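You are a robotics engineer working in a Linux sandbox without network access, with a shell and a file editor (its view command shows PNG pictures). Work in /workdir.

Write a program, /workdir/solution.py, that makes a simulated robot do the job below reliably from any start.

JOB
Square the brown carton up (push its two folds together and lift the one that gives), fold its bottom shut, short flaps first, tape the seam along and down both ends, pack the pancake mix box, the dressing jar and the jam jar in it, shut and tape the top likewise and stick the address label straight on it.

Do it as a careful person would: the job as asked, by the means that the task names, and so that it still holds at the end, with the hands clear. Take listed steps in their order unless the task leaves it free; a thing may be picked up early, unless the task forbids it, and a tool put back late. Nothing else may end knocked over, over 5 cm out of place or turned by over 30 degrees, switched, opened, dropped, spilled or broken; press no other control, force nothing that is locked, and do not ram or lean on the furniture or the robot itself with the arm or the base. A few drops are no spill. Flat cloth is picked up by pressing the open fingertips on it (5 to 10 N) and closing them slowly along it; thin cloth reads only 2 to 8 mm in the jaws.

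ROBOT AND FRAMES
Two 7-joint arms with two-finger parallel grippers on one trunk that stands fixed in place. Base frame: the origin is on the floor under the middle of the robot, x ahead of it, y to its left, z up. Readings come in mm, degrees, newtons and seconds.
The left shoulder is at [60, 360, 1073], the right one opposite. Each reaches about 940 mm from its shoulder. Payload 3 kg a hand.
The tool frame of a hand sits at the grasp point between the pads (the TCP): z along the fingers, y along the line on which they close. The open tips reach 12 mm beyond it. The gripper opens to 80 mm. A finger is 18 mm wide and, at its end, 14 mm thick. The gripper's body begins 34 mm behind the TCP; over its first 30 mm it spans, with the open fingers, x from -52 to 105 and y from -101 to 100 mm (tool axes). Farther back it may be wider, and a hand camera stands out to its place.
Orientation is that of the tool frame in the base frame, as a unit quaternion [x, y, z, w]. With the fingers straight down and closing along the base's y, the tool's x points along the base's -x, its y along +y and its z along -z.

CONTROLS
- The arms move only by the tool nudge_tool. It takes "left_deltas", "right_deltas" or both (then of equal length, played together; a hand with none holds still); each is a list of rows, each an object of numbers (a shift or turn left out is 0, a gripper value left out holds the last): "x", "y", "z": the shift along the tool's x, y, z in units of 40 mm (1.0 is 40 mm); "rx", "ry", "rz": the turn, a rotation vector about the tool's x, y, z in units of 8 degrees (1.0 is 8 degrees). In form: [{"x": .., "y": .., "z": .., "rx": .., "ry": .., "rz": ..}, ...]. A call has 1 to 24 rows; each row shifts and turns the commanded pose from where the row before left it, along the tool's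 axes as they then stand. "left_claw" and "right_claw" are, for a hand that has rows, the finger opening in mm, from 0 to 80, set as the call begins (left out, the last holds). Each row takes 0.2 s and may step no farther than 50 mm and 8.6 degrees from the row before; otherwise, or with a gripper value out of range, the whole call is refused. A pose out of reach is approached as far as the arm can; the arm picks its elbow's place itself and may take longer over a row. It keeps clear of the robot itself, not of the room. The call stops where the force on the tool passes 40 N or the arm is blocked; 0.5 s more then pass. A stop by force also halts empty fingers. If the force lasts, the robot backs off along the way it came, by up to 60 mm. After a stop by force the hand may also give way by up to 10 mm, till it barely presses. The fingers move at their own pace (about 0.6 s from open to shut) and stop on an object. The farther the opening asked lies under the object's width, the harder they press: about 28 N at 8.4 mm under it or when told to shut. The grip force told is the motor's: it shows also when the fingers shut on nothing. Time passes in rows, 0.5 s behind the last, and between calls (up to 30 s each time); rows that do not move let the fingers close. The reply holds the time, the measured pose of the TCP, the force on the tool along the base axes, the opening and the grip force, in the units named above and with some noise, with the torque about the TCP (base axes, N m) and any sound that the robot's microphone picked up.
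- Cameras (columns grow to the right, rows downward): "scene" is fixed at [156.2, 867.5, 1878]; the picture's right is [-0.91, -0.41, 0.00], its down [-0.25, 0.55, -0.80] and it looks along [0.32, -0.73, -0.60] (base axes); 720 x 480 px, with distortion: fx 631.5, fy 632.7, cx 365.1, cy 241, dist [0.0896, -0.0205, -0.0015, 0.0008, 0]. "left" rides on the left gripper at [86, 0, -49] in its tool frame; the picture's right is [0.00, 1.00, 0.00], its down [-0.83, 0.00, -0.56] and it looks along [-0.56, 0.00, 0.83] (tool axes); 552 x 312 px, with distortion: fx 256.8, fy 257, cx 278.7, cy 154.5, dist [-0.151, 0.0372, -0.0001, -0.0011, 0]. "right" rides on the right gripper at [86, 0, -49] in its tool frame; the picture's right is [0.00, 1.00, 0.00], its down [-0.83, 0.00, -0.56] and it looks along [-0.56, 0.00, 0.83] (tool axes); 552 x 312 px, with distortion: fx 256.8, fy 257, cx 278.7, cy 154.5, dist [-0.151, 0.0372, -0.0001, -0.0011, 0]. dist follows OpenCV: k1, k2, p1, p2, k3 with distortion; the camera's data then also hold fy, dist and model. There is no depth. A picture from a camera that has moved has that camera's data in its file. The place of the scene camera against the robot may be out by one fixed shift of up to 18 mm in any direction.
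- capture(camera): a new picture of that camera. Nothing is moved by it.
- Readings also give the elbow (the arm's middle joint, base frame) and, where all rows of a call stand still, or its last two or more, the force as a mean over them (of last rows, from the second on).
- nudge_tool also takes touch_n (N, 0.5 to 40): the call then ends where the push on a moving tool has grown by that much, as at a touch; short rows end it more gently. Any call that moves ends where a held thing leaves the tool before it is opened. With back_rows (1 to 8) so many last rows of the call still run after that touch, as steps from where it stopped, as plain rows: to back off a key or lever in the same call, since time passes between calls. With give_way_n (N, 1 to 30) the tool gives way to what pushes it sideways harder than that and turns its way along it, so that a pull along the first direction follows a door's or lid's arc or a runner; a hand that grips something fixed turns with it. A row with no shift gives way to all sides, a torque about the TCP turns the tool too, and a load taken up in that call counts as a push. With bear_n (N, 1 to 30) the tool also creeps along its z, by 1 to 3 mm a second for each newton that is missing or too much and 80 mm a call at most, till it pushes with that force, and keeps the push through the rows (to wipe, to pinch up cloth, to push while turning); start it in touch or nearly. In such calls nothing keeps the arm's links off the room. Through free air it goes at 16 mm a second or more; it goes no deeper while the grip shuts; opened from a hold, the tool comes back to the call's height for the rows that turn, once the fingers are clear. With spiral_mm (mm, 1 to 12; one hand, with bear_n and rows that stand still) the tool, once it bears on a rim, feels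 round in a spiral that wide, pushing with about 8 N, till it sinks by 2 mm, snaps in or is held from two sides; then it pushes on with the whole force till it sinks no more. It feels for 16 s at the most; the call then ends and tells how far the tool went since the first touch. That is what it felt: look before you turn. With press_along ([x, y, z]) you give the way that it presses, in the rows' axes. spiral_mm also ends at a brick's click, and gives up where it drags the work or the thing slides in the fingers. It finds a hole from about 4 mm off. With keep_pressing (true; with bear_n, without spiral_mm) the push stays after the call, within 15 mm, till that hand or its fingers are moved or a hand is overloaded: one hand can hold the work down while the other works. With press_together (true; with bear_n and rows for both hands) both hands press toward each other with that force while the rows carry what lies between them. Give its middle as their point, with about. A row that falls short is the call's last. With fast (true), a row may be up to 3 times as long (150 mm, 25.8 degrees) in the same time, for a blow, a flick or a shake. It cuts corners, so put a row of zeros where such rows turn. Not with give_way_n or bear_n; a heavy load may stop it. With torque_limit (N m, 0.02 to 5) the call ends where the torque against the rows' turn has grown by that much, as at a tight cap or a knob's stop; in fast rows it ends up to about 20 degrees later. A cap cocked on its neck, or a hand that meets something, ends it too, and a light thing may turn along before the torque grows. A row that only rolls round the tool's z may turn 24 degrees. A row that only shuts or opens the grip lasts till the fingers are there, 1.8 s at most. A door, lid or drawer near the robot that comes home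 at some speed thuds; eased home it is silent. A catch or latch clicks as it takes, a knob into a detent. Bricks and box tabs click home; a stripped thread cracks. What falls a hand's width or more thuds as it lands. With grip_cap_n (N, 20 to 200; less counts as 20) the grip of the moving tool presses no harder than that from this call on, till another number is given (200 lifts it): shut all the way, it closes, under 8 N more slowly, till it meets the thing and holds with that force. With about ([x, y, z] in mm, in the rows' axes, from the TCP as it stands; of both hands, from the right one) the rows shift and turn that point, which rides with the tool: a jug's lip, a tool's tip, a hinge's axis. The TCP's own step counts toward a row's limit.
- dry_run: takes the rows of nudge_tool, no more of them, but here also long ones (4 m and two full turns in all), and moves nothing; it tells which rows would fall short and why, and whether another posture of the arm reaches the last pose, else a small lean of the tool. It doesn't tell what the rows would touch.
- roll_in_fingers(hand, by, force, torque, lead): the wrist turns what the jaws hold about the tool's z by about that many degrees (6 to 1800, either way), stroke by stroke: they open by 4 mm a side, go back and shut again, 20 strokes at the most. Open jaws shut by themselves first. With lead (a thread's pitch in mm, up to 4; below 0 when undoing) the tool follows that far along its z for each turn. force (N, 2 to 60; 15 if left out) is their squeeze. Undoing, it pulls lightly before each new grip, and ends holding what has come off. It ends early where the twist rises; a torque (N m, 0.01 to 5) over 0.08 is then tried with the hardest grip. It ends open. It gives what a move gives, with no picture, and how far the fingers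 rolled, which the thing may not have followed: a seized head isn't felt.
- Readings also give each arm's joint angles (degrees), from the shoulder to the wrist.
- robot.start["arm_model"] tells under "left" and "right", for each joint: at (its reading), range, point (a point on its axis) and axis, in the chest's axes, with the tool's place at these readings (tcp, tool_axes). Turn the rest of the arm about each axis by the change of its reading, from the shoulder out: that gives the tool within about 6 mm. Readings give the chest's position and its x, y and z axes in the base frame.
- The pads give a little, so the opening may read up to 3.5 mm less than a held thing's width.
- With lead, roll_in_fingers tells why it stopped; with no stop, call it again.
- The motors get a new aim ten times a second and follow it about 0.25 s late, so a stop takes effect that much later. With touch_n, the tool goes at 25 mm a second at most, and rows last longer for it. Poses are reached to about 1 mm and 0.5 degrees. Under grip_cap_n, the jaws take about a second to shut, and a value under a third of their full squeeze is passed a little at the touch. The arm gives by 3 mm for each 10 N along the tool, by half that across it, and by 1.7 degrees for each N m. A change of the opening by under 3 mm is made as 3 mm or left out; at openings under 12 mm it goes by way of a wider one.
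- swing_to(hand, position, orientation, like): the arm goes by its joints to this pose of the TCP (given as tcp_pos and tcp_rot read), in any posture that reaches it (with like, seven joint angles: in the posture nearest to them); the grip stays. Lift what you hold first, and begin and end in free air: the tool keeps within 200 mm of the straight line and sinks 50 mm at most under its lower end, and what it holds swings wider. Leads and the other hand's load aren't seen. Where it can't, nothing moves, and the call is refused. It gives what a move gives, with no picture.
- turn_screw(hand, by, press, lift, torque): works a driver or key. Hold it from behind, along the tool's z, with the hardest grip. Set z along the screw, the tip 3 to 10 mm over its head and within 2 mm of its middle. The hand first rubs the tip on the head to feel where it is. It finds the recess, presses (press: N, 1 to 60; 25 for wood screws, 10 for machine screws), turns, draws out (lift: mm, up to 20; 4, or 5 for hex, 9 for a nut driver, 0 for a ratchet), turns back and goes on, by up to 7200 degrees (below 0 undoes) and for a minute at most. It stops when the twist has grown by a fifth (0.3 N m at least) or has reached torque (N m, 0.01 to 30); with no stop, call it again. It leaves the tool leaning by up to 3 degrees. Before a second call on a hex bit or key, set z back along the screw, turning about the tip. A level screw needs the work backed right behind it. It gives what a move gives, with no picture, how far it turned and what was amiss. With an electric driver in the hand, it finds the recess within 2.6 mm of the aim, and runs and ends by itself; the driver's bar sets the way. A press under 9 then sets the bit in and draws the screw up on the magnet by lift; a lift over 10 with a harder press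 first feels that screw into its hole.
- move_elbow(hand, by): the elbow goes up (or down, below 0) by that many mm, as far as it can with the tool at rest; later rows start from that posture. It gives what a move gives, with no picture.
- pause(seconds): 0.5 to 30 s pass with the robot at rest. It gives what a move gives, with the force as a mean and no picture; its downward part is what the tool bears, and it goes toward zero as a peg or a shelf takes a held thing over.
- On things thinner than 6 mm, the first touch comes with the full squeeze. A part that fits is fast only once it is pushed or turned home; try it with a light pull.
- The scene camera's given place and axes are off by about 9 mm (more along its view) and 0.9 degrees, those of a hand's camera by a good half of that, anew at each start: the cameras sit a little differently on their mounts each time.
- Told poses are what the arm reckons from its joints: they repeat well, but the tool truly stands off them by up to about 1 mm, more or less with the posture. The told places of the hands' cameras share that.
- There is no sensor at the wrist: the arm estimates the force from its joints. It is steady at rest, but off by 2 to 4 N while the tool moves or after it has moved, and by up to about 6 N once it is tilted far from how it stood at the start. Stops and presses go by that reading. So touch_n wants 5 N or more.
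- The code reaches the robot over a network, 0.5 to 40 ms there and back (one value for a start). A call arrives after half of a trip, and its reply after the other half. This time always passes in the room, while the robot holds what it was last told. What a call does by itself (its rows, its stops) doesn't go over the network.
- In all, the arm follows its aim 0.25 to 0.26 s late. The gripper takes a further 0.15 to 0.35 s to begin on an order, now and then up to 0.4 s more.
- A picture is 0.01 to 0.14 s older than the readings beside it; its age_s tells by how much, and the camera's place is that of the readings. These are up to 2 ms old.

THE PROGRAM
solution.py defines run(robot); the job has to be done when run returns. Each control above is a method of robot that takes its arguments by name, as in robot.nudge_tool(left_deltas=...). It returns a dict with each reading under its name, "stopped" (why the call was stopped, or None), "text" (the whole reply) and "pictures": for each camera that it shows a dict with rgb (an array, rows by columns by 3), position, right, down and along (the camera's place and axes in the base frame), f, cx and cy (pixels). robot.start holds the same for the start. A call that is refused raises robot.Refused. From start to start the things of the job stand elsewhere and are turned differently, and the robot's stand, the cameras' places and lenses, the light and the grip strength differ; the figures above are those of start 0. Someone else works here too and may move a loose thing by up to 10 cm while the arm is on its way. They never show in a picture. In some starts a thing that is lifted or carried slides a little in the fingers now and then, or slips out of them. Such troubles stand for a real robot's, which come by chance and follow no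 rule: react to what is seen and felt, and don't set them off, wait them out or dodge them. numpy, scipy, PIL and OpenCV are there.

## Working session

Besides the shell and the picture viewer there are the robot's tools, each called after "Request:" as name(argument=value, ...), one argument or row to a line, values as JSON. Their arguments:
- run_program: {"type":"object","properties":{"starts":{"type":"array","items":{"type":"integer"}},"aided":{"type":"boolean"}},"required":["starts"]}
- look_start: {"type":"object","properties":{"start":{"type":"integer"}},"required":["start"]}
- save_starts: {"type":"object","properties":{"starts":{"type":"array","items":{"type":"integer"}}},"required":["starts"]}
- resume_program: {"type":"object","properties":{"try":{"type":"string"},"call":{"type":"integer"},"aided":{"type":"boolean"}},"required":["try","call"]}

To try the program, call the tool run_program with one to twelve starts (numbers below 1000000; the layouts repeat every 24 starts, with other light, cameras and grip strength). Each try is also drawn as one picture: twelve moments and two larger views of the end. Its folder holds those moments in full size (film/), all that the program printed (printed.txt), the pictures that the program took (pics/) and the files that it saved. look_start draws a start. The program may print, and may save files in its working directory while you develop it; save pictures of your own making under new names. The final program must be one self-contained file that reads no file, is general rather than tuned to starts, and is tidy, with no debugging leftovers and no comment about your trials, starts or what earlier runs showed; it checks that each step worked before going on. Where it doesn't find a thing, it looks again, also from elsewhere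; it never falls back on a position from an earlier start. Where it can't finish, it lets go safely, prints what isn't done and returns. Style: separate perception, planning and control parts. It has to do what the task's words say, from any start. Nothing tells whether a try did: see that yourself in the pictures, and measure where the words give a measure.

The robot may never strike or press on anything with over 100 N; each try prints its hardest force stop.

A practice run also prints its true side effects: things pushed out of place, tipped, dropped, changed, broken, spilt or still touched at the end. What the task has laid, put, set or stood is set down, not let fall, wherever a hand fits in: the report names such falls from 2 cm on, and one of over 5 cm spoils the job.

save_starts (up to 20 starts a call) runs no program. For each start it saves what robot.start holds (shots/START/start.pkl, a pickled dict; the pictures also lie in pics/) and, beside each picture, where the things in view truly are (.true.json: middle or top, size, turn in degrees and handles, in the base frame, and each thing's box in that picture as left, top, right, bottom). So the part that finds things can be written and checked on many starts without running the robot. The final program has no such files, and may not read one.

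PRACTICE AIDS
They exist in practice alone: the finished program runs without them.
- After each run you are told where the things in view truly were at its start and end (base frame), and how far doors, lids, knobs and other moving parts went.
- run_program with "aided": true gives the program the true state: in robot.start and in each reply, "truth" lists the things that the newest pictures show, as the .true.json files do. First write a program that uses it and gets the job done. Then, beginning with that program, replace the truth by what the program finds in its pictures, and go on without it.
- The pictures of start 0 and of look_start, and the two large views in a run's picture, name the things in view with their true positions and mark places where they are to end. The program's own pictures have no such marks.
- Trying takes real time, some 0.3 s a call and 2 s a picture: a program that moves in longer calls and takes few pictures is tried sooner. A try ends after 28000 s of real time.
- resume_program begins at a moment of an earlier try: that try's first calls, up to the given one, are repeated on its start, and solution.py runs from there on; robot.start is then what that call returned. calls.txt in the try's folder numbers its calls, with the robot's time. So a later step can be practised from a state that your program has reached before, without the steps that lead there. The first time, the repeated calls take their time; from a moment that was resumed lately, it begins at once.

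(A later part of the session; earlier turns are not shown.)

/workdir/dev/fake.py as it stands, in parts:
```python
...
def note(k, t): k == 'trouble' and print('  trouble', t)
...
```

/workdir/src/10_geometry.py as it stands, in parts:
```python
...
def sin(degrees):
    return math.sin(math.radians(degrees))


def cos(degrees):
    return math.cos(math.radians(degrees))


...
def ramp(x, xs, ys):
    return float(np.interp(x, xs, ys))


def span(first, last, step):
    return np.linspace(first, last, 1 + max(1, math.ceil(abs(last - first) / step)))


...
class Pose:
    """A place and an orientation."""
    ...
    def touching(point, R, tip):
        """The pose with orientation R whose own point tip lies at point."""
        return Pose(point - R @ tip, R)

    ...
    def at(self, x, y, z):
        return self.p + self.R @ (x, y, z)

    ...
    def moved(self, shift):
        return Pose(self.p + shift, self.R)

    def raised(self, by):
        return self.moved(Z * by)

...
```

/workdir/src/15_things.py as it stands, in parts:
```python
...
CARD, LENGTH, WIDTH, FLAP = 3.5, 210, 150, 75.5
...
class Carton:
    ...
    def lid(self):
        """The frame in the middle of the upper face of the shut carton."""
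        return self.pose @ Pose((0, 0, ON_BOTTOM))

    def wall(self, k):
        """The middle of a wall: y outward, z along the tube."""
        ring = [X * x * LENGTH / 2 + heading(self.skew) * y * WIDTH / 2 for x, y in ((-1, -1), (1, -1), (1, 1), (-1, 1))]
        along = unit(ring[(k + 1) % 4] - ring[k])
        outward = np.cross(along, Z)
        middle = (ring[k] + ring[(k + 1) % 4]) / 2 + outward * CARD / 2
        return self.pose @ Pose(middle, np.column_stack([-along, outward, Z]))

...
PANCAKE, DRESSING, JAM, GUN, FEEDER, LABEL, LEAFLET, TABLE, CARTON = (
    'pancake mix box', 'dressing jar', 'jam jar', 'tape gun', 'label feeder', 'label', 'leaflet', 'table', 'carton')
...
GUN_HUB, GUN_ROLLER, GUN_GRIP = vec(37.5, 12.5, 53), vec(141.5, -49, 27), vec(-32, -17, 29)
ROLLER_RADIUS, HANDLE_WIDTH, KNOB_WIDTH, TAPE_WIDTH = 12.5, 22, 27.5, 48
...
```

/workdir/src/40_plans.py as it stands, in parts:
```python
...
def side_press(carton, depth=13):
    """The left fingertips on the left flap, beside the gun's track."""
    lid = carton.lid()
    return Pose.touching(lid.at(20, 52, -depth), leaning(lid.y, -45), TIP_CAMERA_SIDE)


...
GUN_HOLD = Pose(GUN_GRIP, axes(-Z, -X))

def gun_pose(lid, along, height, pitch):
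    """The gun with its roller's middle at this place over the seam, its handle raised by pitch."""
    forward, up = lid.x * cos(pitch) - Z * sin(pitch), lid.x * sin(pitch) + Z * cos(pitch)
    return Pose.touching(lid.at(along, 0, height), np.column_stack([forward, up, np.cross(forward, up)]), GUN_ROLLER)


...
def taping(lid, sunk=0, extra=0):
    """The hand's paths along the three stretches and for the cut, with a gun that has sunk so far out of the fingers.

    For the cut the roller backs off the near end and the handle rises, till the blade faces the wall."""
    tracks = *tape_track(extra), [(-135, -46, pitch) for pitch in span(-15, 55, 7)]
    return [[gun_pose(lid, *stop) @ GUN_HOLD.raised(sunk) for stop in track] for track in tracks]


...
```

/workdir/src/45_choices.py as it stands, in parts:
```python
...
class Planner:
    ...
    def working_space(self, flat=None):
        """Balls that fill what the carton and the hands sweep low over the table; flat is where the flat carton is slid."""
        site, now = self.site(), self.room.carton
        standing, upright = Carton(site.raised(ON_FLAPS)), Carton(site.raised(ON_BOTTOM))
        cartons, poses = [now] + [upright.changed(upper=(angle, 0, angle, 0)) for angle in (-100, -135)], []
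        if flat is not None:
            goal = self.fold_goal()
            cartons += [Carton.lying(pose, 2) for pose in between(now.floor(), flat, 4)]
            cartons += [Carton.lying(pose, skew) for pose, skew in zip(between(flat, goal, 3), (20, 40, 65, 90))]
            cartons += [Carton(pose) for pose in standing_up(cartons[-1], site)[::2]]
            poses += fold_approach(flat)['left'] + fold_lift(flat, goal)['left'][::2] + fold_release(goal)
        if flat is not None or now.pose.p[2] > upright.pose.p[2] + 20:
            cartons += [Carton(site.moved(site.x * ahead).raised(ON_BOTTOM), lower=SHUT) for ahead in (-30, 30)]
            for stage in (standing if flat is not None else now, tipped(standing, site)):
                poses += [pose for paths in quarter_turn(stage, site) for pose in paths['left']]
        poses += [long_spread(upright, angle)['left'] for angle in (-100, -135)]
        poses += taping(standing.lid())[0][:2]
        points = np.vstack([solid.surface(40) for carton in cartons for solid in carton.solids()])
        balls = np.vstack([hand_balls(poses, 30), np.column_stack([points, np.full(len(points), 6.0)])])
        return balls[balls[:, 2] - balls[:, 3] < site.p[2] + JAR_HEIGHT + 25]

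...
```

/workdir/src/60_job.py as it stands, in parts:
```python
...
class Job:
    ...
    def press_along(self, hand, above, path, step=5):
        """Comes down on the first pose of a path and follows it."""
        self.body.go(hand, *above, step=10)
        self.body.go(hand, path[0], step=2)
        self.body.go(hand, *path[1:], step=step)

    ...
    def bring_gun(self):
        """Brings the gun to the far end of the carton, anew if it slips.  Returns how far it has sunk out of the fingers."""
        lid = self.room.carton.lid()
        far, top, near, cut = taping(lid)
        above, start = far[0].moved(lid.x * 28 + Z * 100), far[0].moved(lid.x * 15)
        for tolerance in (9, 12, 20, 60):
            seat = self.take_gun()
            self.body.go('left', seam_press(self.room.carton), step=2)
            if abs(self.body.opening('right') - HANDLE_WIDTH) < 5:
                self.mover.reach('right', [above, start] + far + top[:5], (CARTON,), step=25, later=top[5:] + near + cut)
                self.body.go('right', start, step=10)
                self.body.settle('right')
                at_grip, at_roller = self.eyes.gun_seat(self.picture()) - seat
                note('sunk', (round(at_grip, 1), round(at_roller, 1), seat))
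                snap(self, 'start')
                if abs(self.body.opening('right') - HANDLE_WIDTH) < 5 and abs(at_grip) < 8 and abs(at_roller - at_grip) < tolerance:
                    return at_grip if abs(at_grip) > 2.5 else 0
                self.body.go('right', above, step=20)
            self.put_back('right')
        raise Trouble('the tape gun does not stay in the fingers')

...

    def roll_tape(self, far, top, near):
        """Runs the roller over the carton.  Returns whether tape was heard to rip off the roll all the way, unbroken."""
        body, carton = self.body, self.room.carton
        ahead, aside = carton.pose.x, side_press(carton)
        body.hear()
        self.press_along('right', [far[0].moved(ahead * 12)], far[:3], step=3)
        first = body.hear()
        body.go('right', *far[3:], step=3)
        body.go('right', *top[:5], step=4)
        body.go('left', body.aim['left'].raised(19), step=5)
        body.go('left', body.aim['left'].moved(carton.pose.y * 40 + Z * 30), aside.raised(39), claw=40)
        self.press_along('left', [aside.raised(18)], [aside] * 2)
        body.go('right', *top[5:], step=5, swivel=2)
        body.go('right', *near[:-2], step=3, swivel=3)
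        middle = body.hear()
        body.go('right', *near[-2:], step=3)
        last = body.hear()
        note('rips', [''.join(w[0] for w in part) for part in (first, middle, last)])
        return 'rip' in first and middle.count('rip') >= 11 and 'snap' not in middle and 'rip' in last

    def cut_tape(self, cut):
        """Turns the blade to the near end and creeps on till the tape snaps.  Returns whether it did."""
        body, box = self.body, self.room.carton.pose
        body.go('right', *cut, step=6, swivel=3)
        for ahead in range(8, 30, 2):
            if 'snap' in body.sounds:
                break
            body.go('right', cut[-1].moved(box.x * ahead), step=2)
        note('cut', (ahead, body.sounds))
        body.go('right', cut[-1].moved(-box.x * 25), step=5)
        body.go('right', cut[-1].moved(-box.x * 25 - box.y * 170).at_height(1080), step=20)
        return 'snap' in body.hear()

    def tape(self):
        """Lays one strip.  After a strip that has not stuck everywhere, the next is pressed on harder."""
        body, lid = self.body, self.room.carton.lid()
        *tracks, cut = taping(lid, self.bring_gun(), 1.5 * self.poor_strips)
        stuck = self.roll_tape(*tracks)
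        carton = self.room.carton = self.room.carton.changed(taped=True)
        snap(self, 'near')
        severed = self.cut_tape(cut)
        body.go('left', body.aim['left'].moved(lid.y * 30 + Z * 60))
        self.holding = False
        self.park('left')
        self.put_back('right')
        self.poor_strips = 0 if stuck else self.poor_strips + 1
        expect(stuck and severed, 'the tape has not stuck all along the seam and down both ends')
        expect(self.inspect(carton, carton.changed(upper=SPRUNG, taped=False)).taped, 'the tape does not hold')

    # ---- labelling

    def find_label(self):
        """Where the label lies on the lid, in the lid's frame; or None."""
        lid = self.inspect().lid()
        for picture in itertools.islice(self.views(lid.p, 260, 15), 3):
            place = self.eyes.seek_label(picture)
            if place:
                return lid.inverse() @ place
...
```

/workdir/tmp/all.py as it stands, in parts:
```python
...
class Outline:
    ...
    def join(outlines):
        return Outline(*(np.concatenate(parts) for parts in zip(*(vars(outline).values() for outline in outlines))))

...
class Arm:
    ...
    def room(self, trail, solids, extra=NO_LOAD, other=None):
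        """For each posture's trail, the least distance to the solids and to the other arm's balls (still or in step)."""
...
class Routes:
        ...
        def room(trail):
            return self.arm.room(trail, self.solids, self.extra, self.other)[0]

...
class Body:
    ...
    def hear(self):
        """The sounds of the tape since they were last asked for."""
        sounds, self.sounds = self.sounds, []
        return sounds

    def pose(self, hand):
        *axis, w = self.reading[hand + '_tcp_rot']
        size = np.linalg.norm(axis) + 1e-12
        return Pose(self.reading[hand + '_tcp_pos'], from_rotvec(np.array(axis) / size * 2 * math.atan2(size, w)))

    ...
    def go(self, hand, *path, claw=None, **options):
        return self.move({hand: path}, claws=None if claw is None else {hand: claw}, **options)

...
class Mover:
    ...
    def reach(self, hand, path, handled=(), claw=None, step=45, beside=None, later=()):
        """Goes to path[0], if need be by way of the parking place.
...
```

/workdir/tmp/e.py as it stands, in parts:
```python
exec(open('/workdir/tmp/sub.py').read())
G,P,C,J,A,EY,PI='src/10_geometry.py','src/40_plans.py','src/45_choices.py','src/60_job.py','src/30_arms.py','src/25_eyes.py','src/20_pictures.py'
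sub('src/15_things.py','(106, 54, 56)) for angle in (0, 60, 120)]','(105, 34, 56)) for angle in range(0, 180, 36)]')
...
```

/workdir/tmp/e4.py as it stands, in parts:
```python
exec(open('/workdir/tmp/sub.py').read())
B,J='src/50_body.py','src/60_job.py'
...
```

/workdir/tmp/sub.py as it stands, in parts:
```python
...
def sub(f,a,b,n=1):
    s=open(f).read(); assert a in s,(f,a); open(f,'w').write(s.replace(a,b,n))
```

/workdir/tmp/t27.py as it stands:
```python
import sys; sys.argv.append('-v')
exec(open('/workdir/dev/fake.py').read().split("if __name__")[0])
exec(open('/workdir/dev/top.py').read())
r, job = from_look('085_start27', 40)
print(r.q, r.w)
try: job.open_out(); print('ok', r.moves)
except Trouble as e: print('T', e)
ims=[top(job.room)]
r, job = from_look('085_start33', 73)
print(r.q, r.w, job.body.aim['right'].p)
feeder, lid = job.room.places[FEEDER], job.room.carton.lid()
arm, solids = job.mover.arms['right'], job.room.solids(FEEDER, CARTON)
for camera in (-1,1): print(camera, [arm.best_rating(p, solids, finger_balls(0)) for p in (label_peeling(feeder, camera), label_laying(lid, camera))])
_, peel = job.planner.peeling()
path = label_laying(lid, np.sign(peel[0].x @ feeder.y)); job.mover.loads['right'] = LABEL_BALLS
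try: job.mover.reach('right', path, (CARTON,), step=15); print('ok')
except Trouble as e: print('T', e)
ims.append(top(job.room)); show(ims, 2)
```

```bash
cd /workdir; grep -E "NOTE rips" runs/08[35]*/log.txt | cut -c1-150
```

```text
runs/083_start1/log.txt:  NOTE rips ['rr', 'rrsrrrrrrr', '']
runs/083_start1/log.txt:  NOTE rips ['rr', 'rrrrrrrrrrrrr', 'r']
runs/083_start1/log.txt:  NOTE rips ['rr', 'rrrrrrrrrrrrrrr', 'r']
runs/083_start12/log.txt:  NOTE rips ['rr', 'rrrrrrrrrrrrrrr', 'r']
runs/083_start12/log.txt:  NOTE rips ['rr', 'rrrrrrrrrrrrrrr', 'r']
runs/083_start14/log.txt:  NOTE rips ['rr', 'rrrrrrrrrrrr', '']
runs/083_start14/log.txt:  NOTE rips ['', '', '']
runs/083_start15/log.txt:  NOTE rips ['rr', 'rrrrrrrrrrrrrr', 'r']
runs/083_start15/log.txt:  NOTE rips ['rr', 'rrrrrrrrrrrrrr', 'r']
runs/083_start16/log.txt:  NOTE rips ['rr', 'rrrrrrrrrrrrrrr', 'r']
runs/083_start16/log.txt:  NOTE rips ['rr', 'rrrrrrrrrrrrrr', 'r']
runs/083_start18/log.txt:  NOTE rips ['rr', 'rrrrrrrrrrrrrrr', 'r']
runs/083_start18/log.txt:  NOTE rips ['rr', 'rrrrrrrrrrrrrrr', 'r']
runs/083_start19/log.txt:  NOTE rips ['rr', 'rrrrrrrrrrrrrrr', 'r']
runs/083_start19/log.txt:  NOTE rips ['rr', 'rrrrrrrrrrrrrr', 'r']
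runs/083_start20/log.txt:  NOTE rips ['rr', 'rrrrrrrrrrrrrr', 'r']
runs/083_start20/log.txt:  NOTE rips ['rr', 'rrrrrrrrrrrrr', 'r']
runs/083_start23/log.txt:  NOTE rips ['rr', 'rrrrrrrrrrrrrr', 'r']
runs/083_start23/log.txt:  NOTE rips ['rr', 'rrrrrrrrrrrrrr', 'r']
runs/083_start5/log.txt:  NOTE rips ['rr', 'rrrrrrrrrrrrrr', 'r']
runs/083_start5/log.txt:  NOTE rips ['rr', 'rrrrrrrrrrrrrr', 'r']
runs/083_start7/log.txt:  NOTE rips ['rr', 'rrrrrrrrrrrrrr', 'r']
runs/083_start7/log.txt:  NOTE rips ['rr', 'rrrrrrrrrrrrrrr', 'r']
runs/085_start24/log.txt:  NOTE rips ['rr', 'rrrrrrrrrrrrrr', 'r']
runs/085_start24/log.txt:  NOTE rips ['rr', 'rrrrrrrrrrrrrr', 'r']
runs/085_start26/log.txt:  NOTE rips ['', 'rrrrrrrrrrrrr', 'r']
runs/085_start26/log.txt:  NOTE rips ['r', 'rrrrrrrrrrrrrr', 'r']
runs/085_start26/log.txt:  NOTE rips ['r', 'rrrrrrrrrrrrrr', 'r']
runs/085_start27/log.txt:  NOTE rips ['rr', 'rrrrrrrrrrrrrr', 'r']
runs/085_start29/log.txt:  NOTE rips ['', 'rrrrrrrrrrrrr', 'r']
runs/085_start29/log.txt:  NOTE rips ['rr', 'rrrrrrrrrrrrrr', 'r']
runs/085_start29/log.txt:  NOTE rips ['rr', 'rrrrrrrrrrrrrr', 'r']
runs/085_start32/log.txt:  NOTE rips ['rr', 'rrrrrrrrrrrrr', 'r']
runs/085_start32/log.txt:  NOTE rips ['rr', 'rrrrrrrrrrrrrrr', 'r']
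runs/085_start33/log.txt:  NOTE rips ['rr', 'rrrrrrrrrrrrrr', 'r']
runs/085_start33/log.txt:  NOTE rips ['rr', 'rrrrrrrrrrrrrr', 'r']
runs/085_start34/log.txt:  NOTE rips ['rr', 'rrrrrrrrrrrrrr', 'r']
runs/085_start34/log.txt:  NOTE rips ['rr', 'rrrrrrrrrrrrrrr', 'r']
runs/085_start35/log.txt:  NOTE rips ['r', 'rrrrrrrrrrrrr', 'r']
runs/085_start35/log.txt:  NOTE rips ['rr', 'rrrrrrrrrrrrrr', 'r']
runs/085_start41/log.txt:  NOTE rips ['rr', 'rrrrrrrrrrrrr', 'r']
runs/085_start41/log.txt:  NOTE rips ['rr', 'rrrrrrrrrrrrrr', 'r']
runs/085_start45/log.txt:  NOTE rips ['rr', 'rrrrrrrrrrrrrr', 'r']
runs/085_start45/log.txt:  NOTE rips ['rr', 'rrrrrrrrrrrrrr', 'r']
runs/085_start46/log.txt:  NOTE rips ['r', 'rrrrrrrrrrrrrrr', 'r']
runs/085_start46/log.txt:  NOTE rips ['rr', 'rrrrrrrrrrrrrr', 'r']
```

```bash
cd /workdir; cat > tmp/e1.py <<'E'
exec(open('/workdir/tmp/sub.py').read())
s=open('src/40_plans.py').read()
a=s.index('def gun_pose('); b=s.index('# ---- labelling')
s=s[:a]+'''class Taping:
    """The hand's poses for laying a strip on a lid, with a gun that has sunk so far out of the fingers.

    The roller goes up the far end, along the seam and down the near end.  A bite is how far it is sent into the card."""

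    END = LENGTH / 2 + CARD
    FAR_STOPS, NEAR_STOPS = (-44, -27, -9), (-28, -44, -48)          # heights against the lid

    def __init__(self, lid, sunk=0, bite=5):
        self.lid, self.hold, self.gap = lid, GUN_HOLD.raised(sunk), ROLLER_RADIUS - bite

    def hand(self, along, height, pitch):
        """The roller's middle is at this place over the seam, and the gun's handle is raised by pitch."""
        forward, up = self.lid.x * cos(pitch) - Z * sin(pitch), self.lid.x * sin(pitch) + Z * cos(pitch)
        return Pose.touching(self.lid.at(along, 0, height), np.column_stack([forward, up, np.cross(forward, up)]), GUN_ROLLER) @ self.hold

    def far(self, height, bite):
        return self.hand(self.END + ROLLER_RADIUS - bite, height, 88)

    def near(self, height, bite):
        return self.hand(-self.END - ROLLER_RADIUS + bite, height, -15)

    def approach(self):
        return [self.far(self.FAR_STOPS[0] + 100, -20), self.far(self.FAR_STOPS[0], -7)]

    def far_corner(self, bite):
        return [self.hand(self.END + ramp(a, (0, 90), (ROLLER_RADIUS - bite, self.gap)) * cos(a), self.gap * sin(a), ramp(a, (0, 90), (88, 75)))
                for a in span(0, 90, 15)]

    def seam(self):
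        return [self.hand(along, self.gap, ramp(along, (-self.END, self.END), (35, 75))) for along in span(self.END, -self.END, 12)]

    def near_corner(self, bite):
        return [self.hand(-self.END - (ROLLER_RADIUS - bite) * sin(a), self.gap * cos(a), ramp(a, (0, 90), (35, -15))) for a in span(10, 90, 10)]

    def cut(self):
        """The roller backs off the near end and the handle rises, till the blade faces the wall."""
        return [self.hand(-135, -46, pitch) for pitch in span(-15, 55, 7)]

    def halves(self):
        """The whole way, before and after the holding hand has stepped aside."""
        return (self.approach() + [self.far(self.FAR_STOPS[0], 5)] + self.far_corner(5) + self.seam()[:5],
                self.seam()[5:] + self.near_corner(5) + [self.near(self.NEAR_STOPS[-1], 5)] + self.cut())


'''+s[b:]
open('src/40_plans.py','w').write(s)
sub('src/45_choices.py',"poses += taping(standing.lid())[0][:2]","poses += [Taping(standing.lid()).far(Taping.FAR_STOPS[0], bite) for bite in (-7, 5)]")
f='src/60_job.py'
sub(f,'''        lid = self.room.carton.lid()
        far, top, near, cut = taping(lid)
        above, start = far[0].moved(lid.x * 28 + Z * 100), far[0].moved(lid.x * 15)
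''','''        first, second = Taping(self.room.carton.lid()).halves()
        above, start = first[:2]
''')
sub(f,"self.mover.reach('right', [above, start] + far + top[:5], (CARTON,), step=25, later=top[5:] + near + cut)","self.mover.reach('right', first, (CARTON,), step=25, later=second)")
s=open(f).read()
a=s.index('    def roll_tape('); b=s.index('    def cut_tape(')
s=s[:a]+'''    def stick_tape(self, wall, height, bite):
        """Rolls to a height on an end wall and presses harder till tape rips off the roll.  Returns whether it did, and the bite."""
        for deeper in span(bite, max(bite + 3, 9), 1.5):
            self.body.go('right', wall(height, deeper), step=3)
            if 'rip' in self.body.hear():
                return True, deeper
        return False, min(bite + 1.5, 7)

    def roll_tape(self, taping):
        """Runs the roller over the carton.  Returns whether tape was heard to rip off the roll all the way, unbroken."""
        body, carton, seam = self.body, self.room.carton, taping.seam()
        aside, bite, stuck = side_press(carton), 3, []
        body.go('right', taping.far(taping.FAR_STOPS[0], -4), step=3)
        body.hear()
        for height in taping.FAR_STOPS:
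            ripped, bite = self.stick_tape(taping.far, height, bite)
            stuck.append((ripped, bite))
        body.go('right', *taping.far_corner(bite), step=3)
        body.go('right', *seam[:5], step=4)
        body.go('left', body.aim['left'].raised(19), step=5)
        body.go('left', body.aim['left'].moved(carton.pose.y * 40 + Z * 30), aside.raised(39), claw=40)
        self.press_along('left', [aside.raised(18)], [aside] * 2)
        body.go('right', *seam[5:], step=5, swivel=2)
        bite, (high, low, last) = 4.5 + 1.5 * self.poor_strips, taping.NEAR_STOPS
        body.go('right', *taping.near_corner(bite), taping.near(high, bite), step=3, swivel=3)
        middle = body.hear()
        ripped, bite = self.stick_tape(taping.near, low, bite)
        body.go('right', taping.near(last, bite), step=3)
        note('rips', (stuck, ''.join(w[0] for w in middle), ripped, bite, body.sounds))
        return all(ripped for ripped, _ in stuck[:2]) and middle.count('rip') >= 11 and 'snap' not in middle and (ripped or 'rip' in body.sounds)

'''+s[b:]
open(f,'w').write(s)
sub(f,'''        *tracks, cut = taping(lid, self.bring_gun(), 1.5 * self.poor_strips)
        stuck = self.roll_tape(*tracks)
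''','''        taping = Taping(lid, self.bring_gun(), 5 + 1.5 * self.poor_strips)
        stuck = self.roll_tape(taping)
''')
sub(f,"severed = self.cut_tape(cut)","severed = self.cut_tape(taping.cut())")
E
python3 tmp/e1.py; grep -n "def span" -A6 src/10_geometry.py; grep -n "ROLLER_RADIUS" src/15_things.py; grep -n "gun_pose\|taping(" src/*.py dev/*.py; time OMP_NUM_THREADS=1 python3 tmp/t27.py 2>&1 | cut -c1-200 | tail -70
```

```text
56:def span(first, last, step):
57-    return np.linspace(first, last, 1 + max(1, math.ceil(abs(last - first) / step)))
58-
59-
60-def heading(degrees):
61-    return vec(cos(degrees), sin(degrees), 0)
62-
83:ROLLER_RADIUS, HANDLE_WIDTH, KNOB_WIDTH, TAPE_WIDTH = 12.5, 22, 27.5, 48
{'left': array([[-26., -46.,  40., 146.,  28.,  74.,  -4.]]), 'right': array([[ 62.,  24., -28., 100.,  12.,  65.,  -8.]])} {'left': 37.9, 'right': 79.7}
  no way right [ 430. -520. 1100.] -> [608.  49. 867.] other gap 99.84535717307173
   q [   9.   83.   80.   52.  -79.  115. -180.] arm 100 margin 9 j2 at 3/14 ['dressing jar 11 step 3 ball 14', 'jam jar 3 step 3 ball 34']
   q [  13.   71.   57.   54.  -56.  105. -184.] arm 92 margin 8 j7 at 12/14 ['dressing jar 11 step 3 ball 14', 'jam jar 3 step 3 ball 34']
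   q [  18.   66.   43.   55.  -44.  100. -187.] arm 83 margin 5 j7 at 12/14 ['dressing jar 11 step 3 ball 14', 'jam jar 3 step 3 ball 34']
   q [  13.   71.   57.   54.  -56.  105. -184.] arm 92 margin 24 j4 at 1/2 []
   q [  18.   66.   43.   55.  -44.  100. -187.] arm 83 margin 22 j7 at 1/2 []
   q [  26.   61.   26.   56.  -30.   95. -191.] arm 72 margin 18 j7 at 0/2 []
  from [[ 27. -38. -43. 140. -26.  71.  -1.]]
   q [ 27. -38. -43. 140. -26.  71.  -1.] arm 36 margin -40 j7 at 29/40 ['pancake mix box -17 step 39 ball 32', 'dressing jar 11 step 29 ball 14', 'jam jar 3 step 29 ball 34']
   q [ 27. -38. -43. 140. -26.  71.  -1.] arm 24 margin -19 j7 at 45/47 ['pancake mix box -17 step 46 ball 32', 'dressing jar 11 step 36 ball 14', 'jam jar 3 step 36 ball 34']
   q [ 27. -38. -43. 140. -26.  71.  -1.] arm 46 margin -44 j7 at 28/39 ['pancake mix box -17 step 38 ball 32', 'dressing jar 11 step 28 ball 14', 'jam jar 3 step 28 ball 34']
   q [ 27. -38. -43. 140. -26.  71.  -1.] arm 20 margin -24 j7 at 45/47 ['pancake mix box -17 step 46 ball 32', 'dressing jar 11 step 36 ball 14', 'jam jar 3 step 36 ball 34']
   q [ 27. -38. -43. 140. -26.  71.  -1.] arm 31 margin -37 j7 at 31/42 ['pancake mix box -17 step 41 ball 32', 'dressing jar 11 step 31 ball 14', 'jam jar 3 step 31 ball 34']
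   q [ 27. -38. -43. 140. -26.  71.  -1.] arm 21 margin -22 j7 at 47/49 ['pancake mix box -17 step 48 ball 32', 'dressing jar 11 step 38 ball 14', 'jam jar 3 step 38 ball 34']
   q [ 27. -38. -43. 140. -26.  71.  -1.] arm 30 margin -37 j7 at 28/39 ['pancake mix box -17 step 38 ball 32', 'dressing jar 11 step 28 ball 14', 'jam jar 3 step 28 ball 34']
   q [ 27. -38. -43. 140. -26.  71.  -1.] arm 28 margin -16 j7 at 45/47 ['pancake mix box -17 step 46 ball 32', 'dressing jar 11 step 36 ball 14', 'jam jar 3 step 36 ball 34']
   q [ 27. -38. -43. 140. -26.  71.  -1.] arm 42 margin -43 j7 at 32/43 ['pancake mix box -17 step 42 ball 32', 'dressing jar 11 step 32 ball 14', 'jam jar 3 step 32 ball 34']
   q [ 27. -38. -43. 140. -26.  71.  -1.] arm 213 margin -99 j4 at 10/24 []
T the right hand finds no way there
{'left': array([[ 38., -36., -15., 147., -10.,  68.,  29.]]), 'right': array([[-129.,   24.,  124.,  127.,  140.,  -16.,  -69.]])} {'left': 40.0, 'right': 0.3} [ 562. -489. 1119.]
-1 [np.float64(26.493979496909052), np.float64(26.7)]
1 [np.float64(26.7), np.float64(26.7)]
ok
real	0m7.635s
user	0m7.150s
sys	0m0.231s
```

```bash
cd /workdir; tail -32 runs/085_start33/log.txt | cut -c1-230; grep -n -i "refus" runs/085_start33/calls.txt | tail -12 | cut -c1-400
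```

```text
   77 t1547 r MISS  labe 17/42 [ 714.3 -614.6] 0 err(1.3 0.4 0.1)  
   78 t1549 r MISS  labe 15/42 [ 714.3 -614.6] 0 err(1.3 0.4 0.1)  
   79 t1552 r MISS  labe 2/42 [ 714.3 -614.6] 0 err(1.3 0.4 0.1)  
   80 t1554 r MISS  labe 1/42 [ 714.3 -614.6] 0 err(1.3 0.4 0.1)  
   81 t1556 r MISS  [ 714.3 -614.6] 0 err(1.3 0.4 0.1)  
   82 t1559 r MISS  labe 17/42 [ 714.3 -614.6] 0 err(1.3 0.4 0.1)  
   83 t1566 r MISS  labe 2/42 [ 714.3 -614.6] 0 err(1.3 0.4 0.1)  
   84 t1566 state [ 38. -36. -15. 147. -10.  68.  29.] [-58.  39.  45.  86. -35.  70. -65.]
  TROUBLE the label feeder is not to be seen [('label', 2587), ('lay_label', 2551), ('find', 2013)]
   85 t1576   cart 94/143 [ 652.1 -203.3] -1.8 [90 90 90 90] 92.2 err[ 1.1  0.7 -0.2] true 90 90 90 90 skew 87.7  
   86 t1581 r MISS  labe 1/42 [ 714.3 -614.6] 0 err(1.3 0.4 0.1)  
   87 t1584 r MISS  labe 2/42 [ 714.3 -614.6] 0 err(1.3 0.4 0.1)  
   88 t1587 r MISS  labe 17/42 [ 714.3 -614.6] 0 err(1.3 0.4 0.1)  
   89 t1590 r MISS  labe 16/42 [ 714.3 -614.6] 0 err(1.3 0.4 0.1)  
   90 t1592 r MISS  labe 2/42 [ 714.3 -614.6] 0 err(1.3 0.4 0.1)  
   91 t1596 r MISS  labe 14/42 [ 714.3 -614.6] 0 err(1.3 0.4 0.1)  
   92 t1598 r MISS  labe 16/42 [ 714.3 -614.6] 0 err(1.3 0.4 0.1)  
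   93 t1604 r   labe 21/42 [ 598.1 -582. ] 45 err(-114.9 33.0 44.6) BY 121 
   94 t1618 r MISS  labe 0/23 [ 598.1 -582. ] 45 err(-114.9 33.0 44.6)  
   95 t1626 r MISS  labe 3/42 [ 598.1 -582. ] 45 err(-114.9 33.0 44.6)  
   96 t1628 r MISS  labe 1/42 [ 598.1 -582. ] 45 err(-114.9 33.0 44.6)  
   97 t1632 r MISS  labe 4/42 [ 598.1 -582. ] 45 err(-114.9 33.0 44.6)  
   98 t1634 r MISS  labe 3/42 [ 598.1 -582. ] 45 err(-114.9 33.0 44.6)  
   99 t1636 r MISS  labe 0/42 [ 598.1 -582. ] 45 err(-114.9 33.0 44.6)  
  100 t1641 r MISS  [ 598.1 -582. ] 45 err(-114.9 33.0 44.6)  
  101 t1646 r MISS  labe 15/42 [ 598.1 -582. ] 45 err(-114.9 33.0 44.6)  
  102 t1649 r MISS  labe 16/42 [ 598.1 -582. ] 45 err(-114.9 33.0 44.6)  
  103 t1655 r MISS  [ 598.1 -582. ] 45 err(-114.9 33.0 44.6)  
  104 t1655 state [ 38. -36. -15. 147.  -9.  68.  29.] [-135.  -43.   98.  116.   42.   64. -112.]
  TROUBLE the label feeder is not to be seen [('label', 2587), ('lay_label', 2552), ('approach', 2040), ('find', 2013)]
FAIL the label feeder is not to be seen
 t1665 L [ 400.6  230.8 1099.8] F[1.3 2.5 0.6] w40.0 R [ 430.1 -520.  1100.4] F[0.7 0.7 1.7] w80.0
```

```bash
cd /workdir; cat dev/see.py | cut -c1-220; for d in runs/083_* runs/085_*; do echo -n "$(basename $d): "; awk '/== 11/{f=1} f' $d/log.txt | awk '/over/{exit} {print}' | grep -E "^ +[0-9]+ t[0-9]+ r " | awk '{printf "%s ", ($4=="MISS" ? "M" ($5=="labe"? $6:"") : $5)}'; echo; done; grep -E "== 11" -A16 runs/085_start33/log.txt | cut -c1-200
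```

```text
"""offline perception tests on saved looks"""
import sys, glob, pickle, time
exec(compile(''.join(open(f).read() for f in sorted(glob.glob('/workdir/src/*.py'))), '/workdir/tmp/all.py', 'exec'))
open('/workdir/tmp/all.py', 'w').write(''.join(open(f).read() for f in sorted(glob.glob('/workdir/src/*.py'))))
np.set_printoptions(precision=1, suppress=True, linewidth=200)
def look(f):
    d = pickle.load(open(f, 'rb'))
    for v in d['views']:
        v['rgb'] = cv2.imdecode(v['png'], 1); v.setdefault('hand', 'right')
        if 'hiding' not in v:
            T = Pose(*d['tool']); b = finger_balls(d['opening']); v['hiding'] = np.column_stack([T.outer(b[:, :3]), b[:, 3]])
    return d
def state(s):
    r = Room(); r.places.update({n: Pose(*P) for n, P in s['places'].items()}); c = s['carton']
    r.carton = c and Carton(Pose(*c['pose']), c['upper'], c['lower'], c['skew'], c.get('taped', False))
    if c and not s.get('centred') and not r.carton.stands(): r.carton = Carton.lying(r.carton.changed(skew=90).floor(), c['skew'])
    return r
class Spy(Eyes):
    log = []; ims = []
    def report(s, name, thing, views, shown, agreeing):
        s.log.append('%s %d/%d' % (name[:4], agreeing.sum(), np.sum(shown))); s.last = name, thing, views, shown, agreeing
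    def draw(s, Z=2, only=None):
        name, thing, views, shown, agreeing = s.last; out = []
        o = thing if isinstance(thing, Outline) else s.outline(name, thing)
        for k, v in enumerate(views):
            im = cv2.resize(np.clip(v.rgb * 135 * (0.6 + 0.4 * v.clear[..., None]), 0, 255).astype(np.uint8)[:, :, ::-1], None, fx=Z, fy=Z, interpolation=cv2.INTER_CUBIC)
            for p, a in zip(v.project(o.points[shown[k]]), agreeing[k][shown[k]]):
                cv2.circle(im, tuple(np.round(((p + .5) * Z - .5) * 16).astype(int)), 16, (0, 255, 0) if a else (255, 0, 0), -1, cv2.LINE_AA, 4)
            out.append(im)
        return out
def mont(ims, cols, f='/workdir/tmp/m.png'):
    ims = ims + [ims[0] * 0] * (-len(ims) % cols); cv2.imwrite(f, np.vstack([np.hstack(ims[i:i + cols]) for i in range(0, len(ims), cols)]))
def err(a, b, name=''):
    if isinstance(a, Carton):
        e = a.pose.p[:2] - b.pose.p[:2]; y = math.degrees(to_rotvec(a.pose.R @ b.pose.R.T)[2])
        return '(%.1f %.1f %.1f)' % (*e, y) + (' flaps %s skew %.1f' % (np.array(a.upper) - b.upper, a.skew) if a.skew > 10 else '')
    return '(%.1f %.1f %.1f)' % (*(a.p - b.p)[:2], 0 if 'jar' in name else wrap(a.yaw - b.yaw, 180 if name == PANCAKE else 360))
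def true_state(d):
    r = state(d['after']); T = d['truth']
    for n in (*GOODS, GUN, FEEDER, LEAFLET):
        t = T.get({GUN: 'red tape gun'}.get(n, n))
        if t: r.places[n] = Pose.upright((*t['centre'][:2], 740), t['yaw'] + 90 * (n in (FEEDER, LEAFLET)))
    r.places[TABLE] = Pose((792, -331, 740)); return r
def calibrated(run, verbose=True):
    d = next(d for d in map(look, sorted(glob.glob(run + '/look*.pkl'))[:3]) if d['kind'] == 'calibrate'); true = true_state(d); e = Spy(Room()); e.log = []
    t = time.time(); ok = e.survey(d['views'][:3]); t1 = time.time()
    show = lambda: print('  ', *['%s%s' % (n[:4], err(P, true.places[n], n)) for n, P in e.room.places.items()], e.room.carton and err(e.room.carton, true.carton))
    if verbose: print(run[-11:], ok, *e.log); show()
    if ok: e.calibrate(d['views'])
    if verbose: show(); m = e.mounts['right']; print('   mount', m.p, np.round(np.degrees(to_rotvec(m.R)), 2).tolist(), e.log[-1], 'cpu %.1f %.1f' % (t1 - t, time.time() - t1))
    return e
def replay(e,files,ims=None,kinds=('locate','inspect')):
    for f in files:
        d=look(f)
        if d['kind'] not in kinds: continue
        e.room=state(d['prior']); tr=state(d['after']); t=time.time(); e.log=[]
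        for r in (e.room,tr): r.places[TABLE]=Pose((792,-331,740))
        if d['kind']=='locate':
            ok=e.locate(d['name'],d['views'][0]); out=err(e.room.places[d['name']],tr.places[d['name']],d['name'])
        else: ok=e.inspect(d['views']); out=err(e.room.carton,tr.carton)
        print(f[14:17],f[-7:-4],d['views'][0]['hand'][0],'' if ok else 'MISS',*e.log,out,'%.1fs'%(time.time()-t))
        if ims is not None and d['kind']=='inspect': ims+=e.draw(1.5)
083_start1: 40/42 42/42 
083_start12: 42/42 41/42 
083_start14: 
083_start15: 42/42 42/42 
083_start16: 42/42 M 38/42 M 
083_start18: 42/42 32/42 
083_start19: 42/42 M 42/42 M 
083_start20: 42/42 M 42/42 M 
083_start21: 
083_start23: 42/42 M 42/42 M 
083_start5: M 42/42 M 42/42 M 
083_start7: M 42/42 M M 42/42 M 
085_start24: M 42/42 M M 42/42 M 
085_start26: 42/42 M 42/42 M 
085_start27: 
085_start29: 42/42 41/42 
085_start32: 42/42 M 42/42 M 
085_start33: M 42/42 M M 42/42 M M9/42 M2/42 M17/42 M15/42 M2/42 M1/42 M M17/42 M2/42 M1/42 M2/42 M17/42 M16/42 M2/42 M14/42 M16/42 21/42 M0/23 M3/42 M1/42 M4/42 M3/42 M0/42 M M15/42 M16/42 M 
085_start34: M 42/42 M M 42/42 M 
085_start35: 42/42 M 42/42 M 
085_start38: 
085_start41: 42/42 M 42/42 M 
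085_start45: M 41/42 M 40/42 M 
085_start46: M 42/42 M M 42/42 M 
== 11 label 1423 call 538
   66 t1430   cart 119/143 [ 652.5 -203.2] -1.6 [90 90 90 90] 92.2 err[ 1.4  0.8 -0.2] true 90 90 90 90 skew 87.7  
   67 t1434 r MISS  [ 714.9 -613.4] 0 err(1.9 1.6 -0.1)  
   68 t1436 r   labe 42/42 [ 714.6 -614.4] 0 err(1.6 0.6 0.1)  
   69 t1442 r MISS  [ 714.6 -614.4] 0 err(1.6 0.6 0.1)  
   70 t1447 r MISS  [ 714.6 -614.4] 0 err(1.6 0.6 0.1)  
   71 t1450 r   labe 42/42 [ 714.3 -614.6] 0 err(1.3 0.4 0.1)  
   72 t1456 r MISS  [ 714.3 -614.6] 0 err(1.3 0.4 0.1)  
   73 t1518 state [ 38. -36. -15. 147. -10.  68.  29.] [-129.   24.  124.  127.  140.  -16.  -69.]
  TROUBLE the right hand finds no way there [('label', 2587), ('lay_label', 2559), ('reach', 1886)]
   74 t1533   cart 105/142 [ 653.  -203.5] -1.5 [90 90 90 90] 92.2 err[ 2.   0.5 -0.2] true 90 90 90 90 skew 87.7  
   75 t1541 r MISS  labe 9/42 [ 714.3 -614.6] 0 err(1.3 0.4 0.1)  
   76 t1543 r MISS  labe 2/42 [ 714.3 -614.6] 0 err(1.3 0.4 0.1)  
   77 t1547 r MISS  labe 17/42 [ 714.3 -614.6] 0 err(1.3 0.4 0.1)  
   78 t1549 r MISS  labe 15/42 [ 714.3 -614.6] 0 err(1.3 0.4 0.1)  
   79 t1552 r MISS  labe 2/42 [ 714.3 -614.6] 0 err(1.3 0.4 0.1)  
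   80 t1554 r MISS  labe 1/42 [ 714.3 -614.6] 0 err(1.3 0.4 0.1)  
```

```bash
cd /workdir; cat tmp/vw.py | head -20; python3 tmp/vw.py 3 1 runs/085_start33/look06[789].pkl runs/085_start33/look07[012].pkl runs/085_start33/look075.pkl $(grep -E "^ +[0-9]+ t[0-9]+ r MISS" runs/085_start26/log.txt | tail -1 | awk '{printf "runs/085_start26/look%03d.pkl", $1}') $(grep -E "^ +[0-9]+ t[0-9]+ r MISS" runs/085_start41/log.txt | tail -1 | awk '{printf "runs/085_start41/look%03d.pkl", $1}')
```

```text
"""vw.py cols scale file[:i] ... -> tmp/m.png"""
import pickle,glob,cv2,sys,numpy as np
cols,scale=int(sys.argv[1]),float(sys.argv[2]); ims=[]
for a in sys.argv[3:]:
    f,*i=a.split(':')
    vs=pickle.load(open(f,'rb'))['views']
    ims+=[cv2.resize(cv2.imdecode(v['png'],1)[:,:,::-1],None,fx=scale,fy=scale,interpolation=cv2.INTER_AREA) for v in ([vs[int(i[0])]] if i else vs)]
ims+=[ims[0]*0]*(-len(ims)%cols)
cv2.imwrite('/workdir/tmp/m.png',np.vstack([np.hstack(ims[i:i+cols]) for i in range(0,len(ims),cols)]))
```

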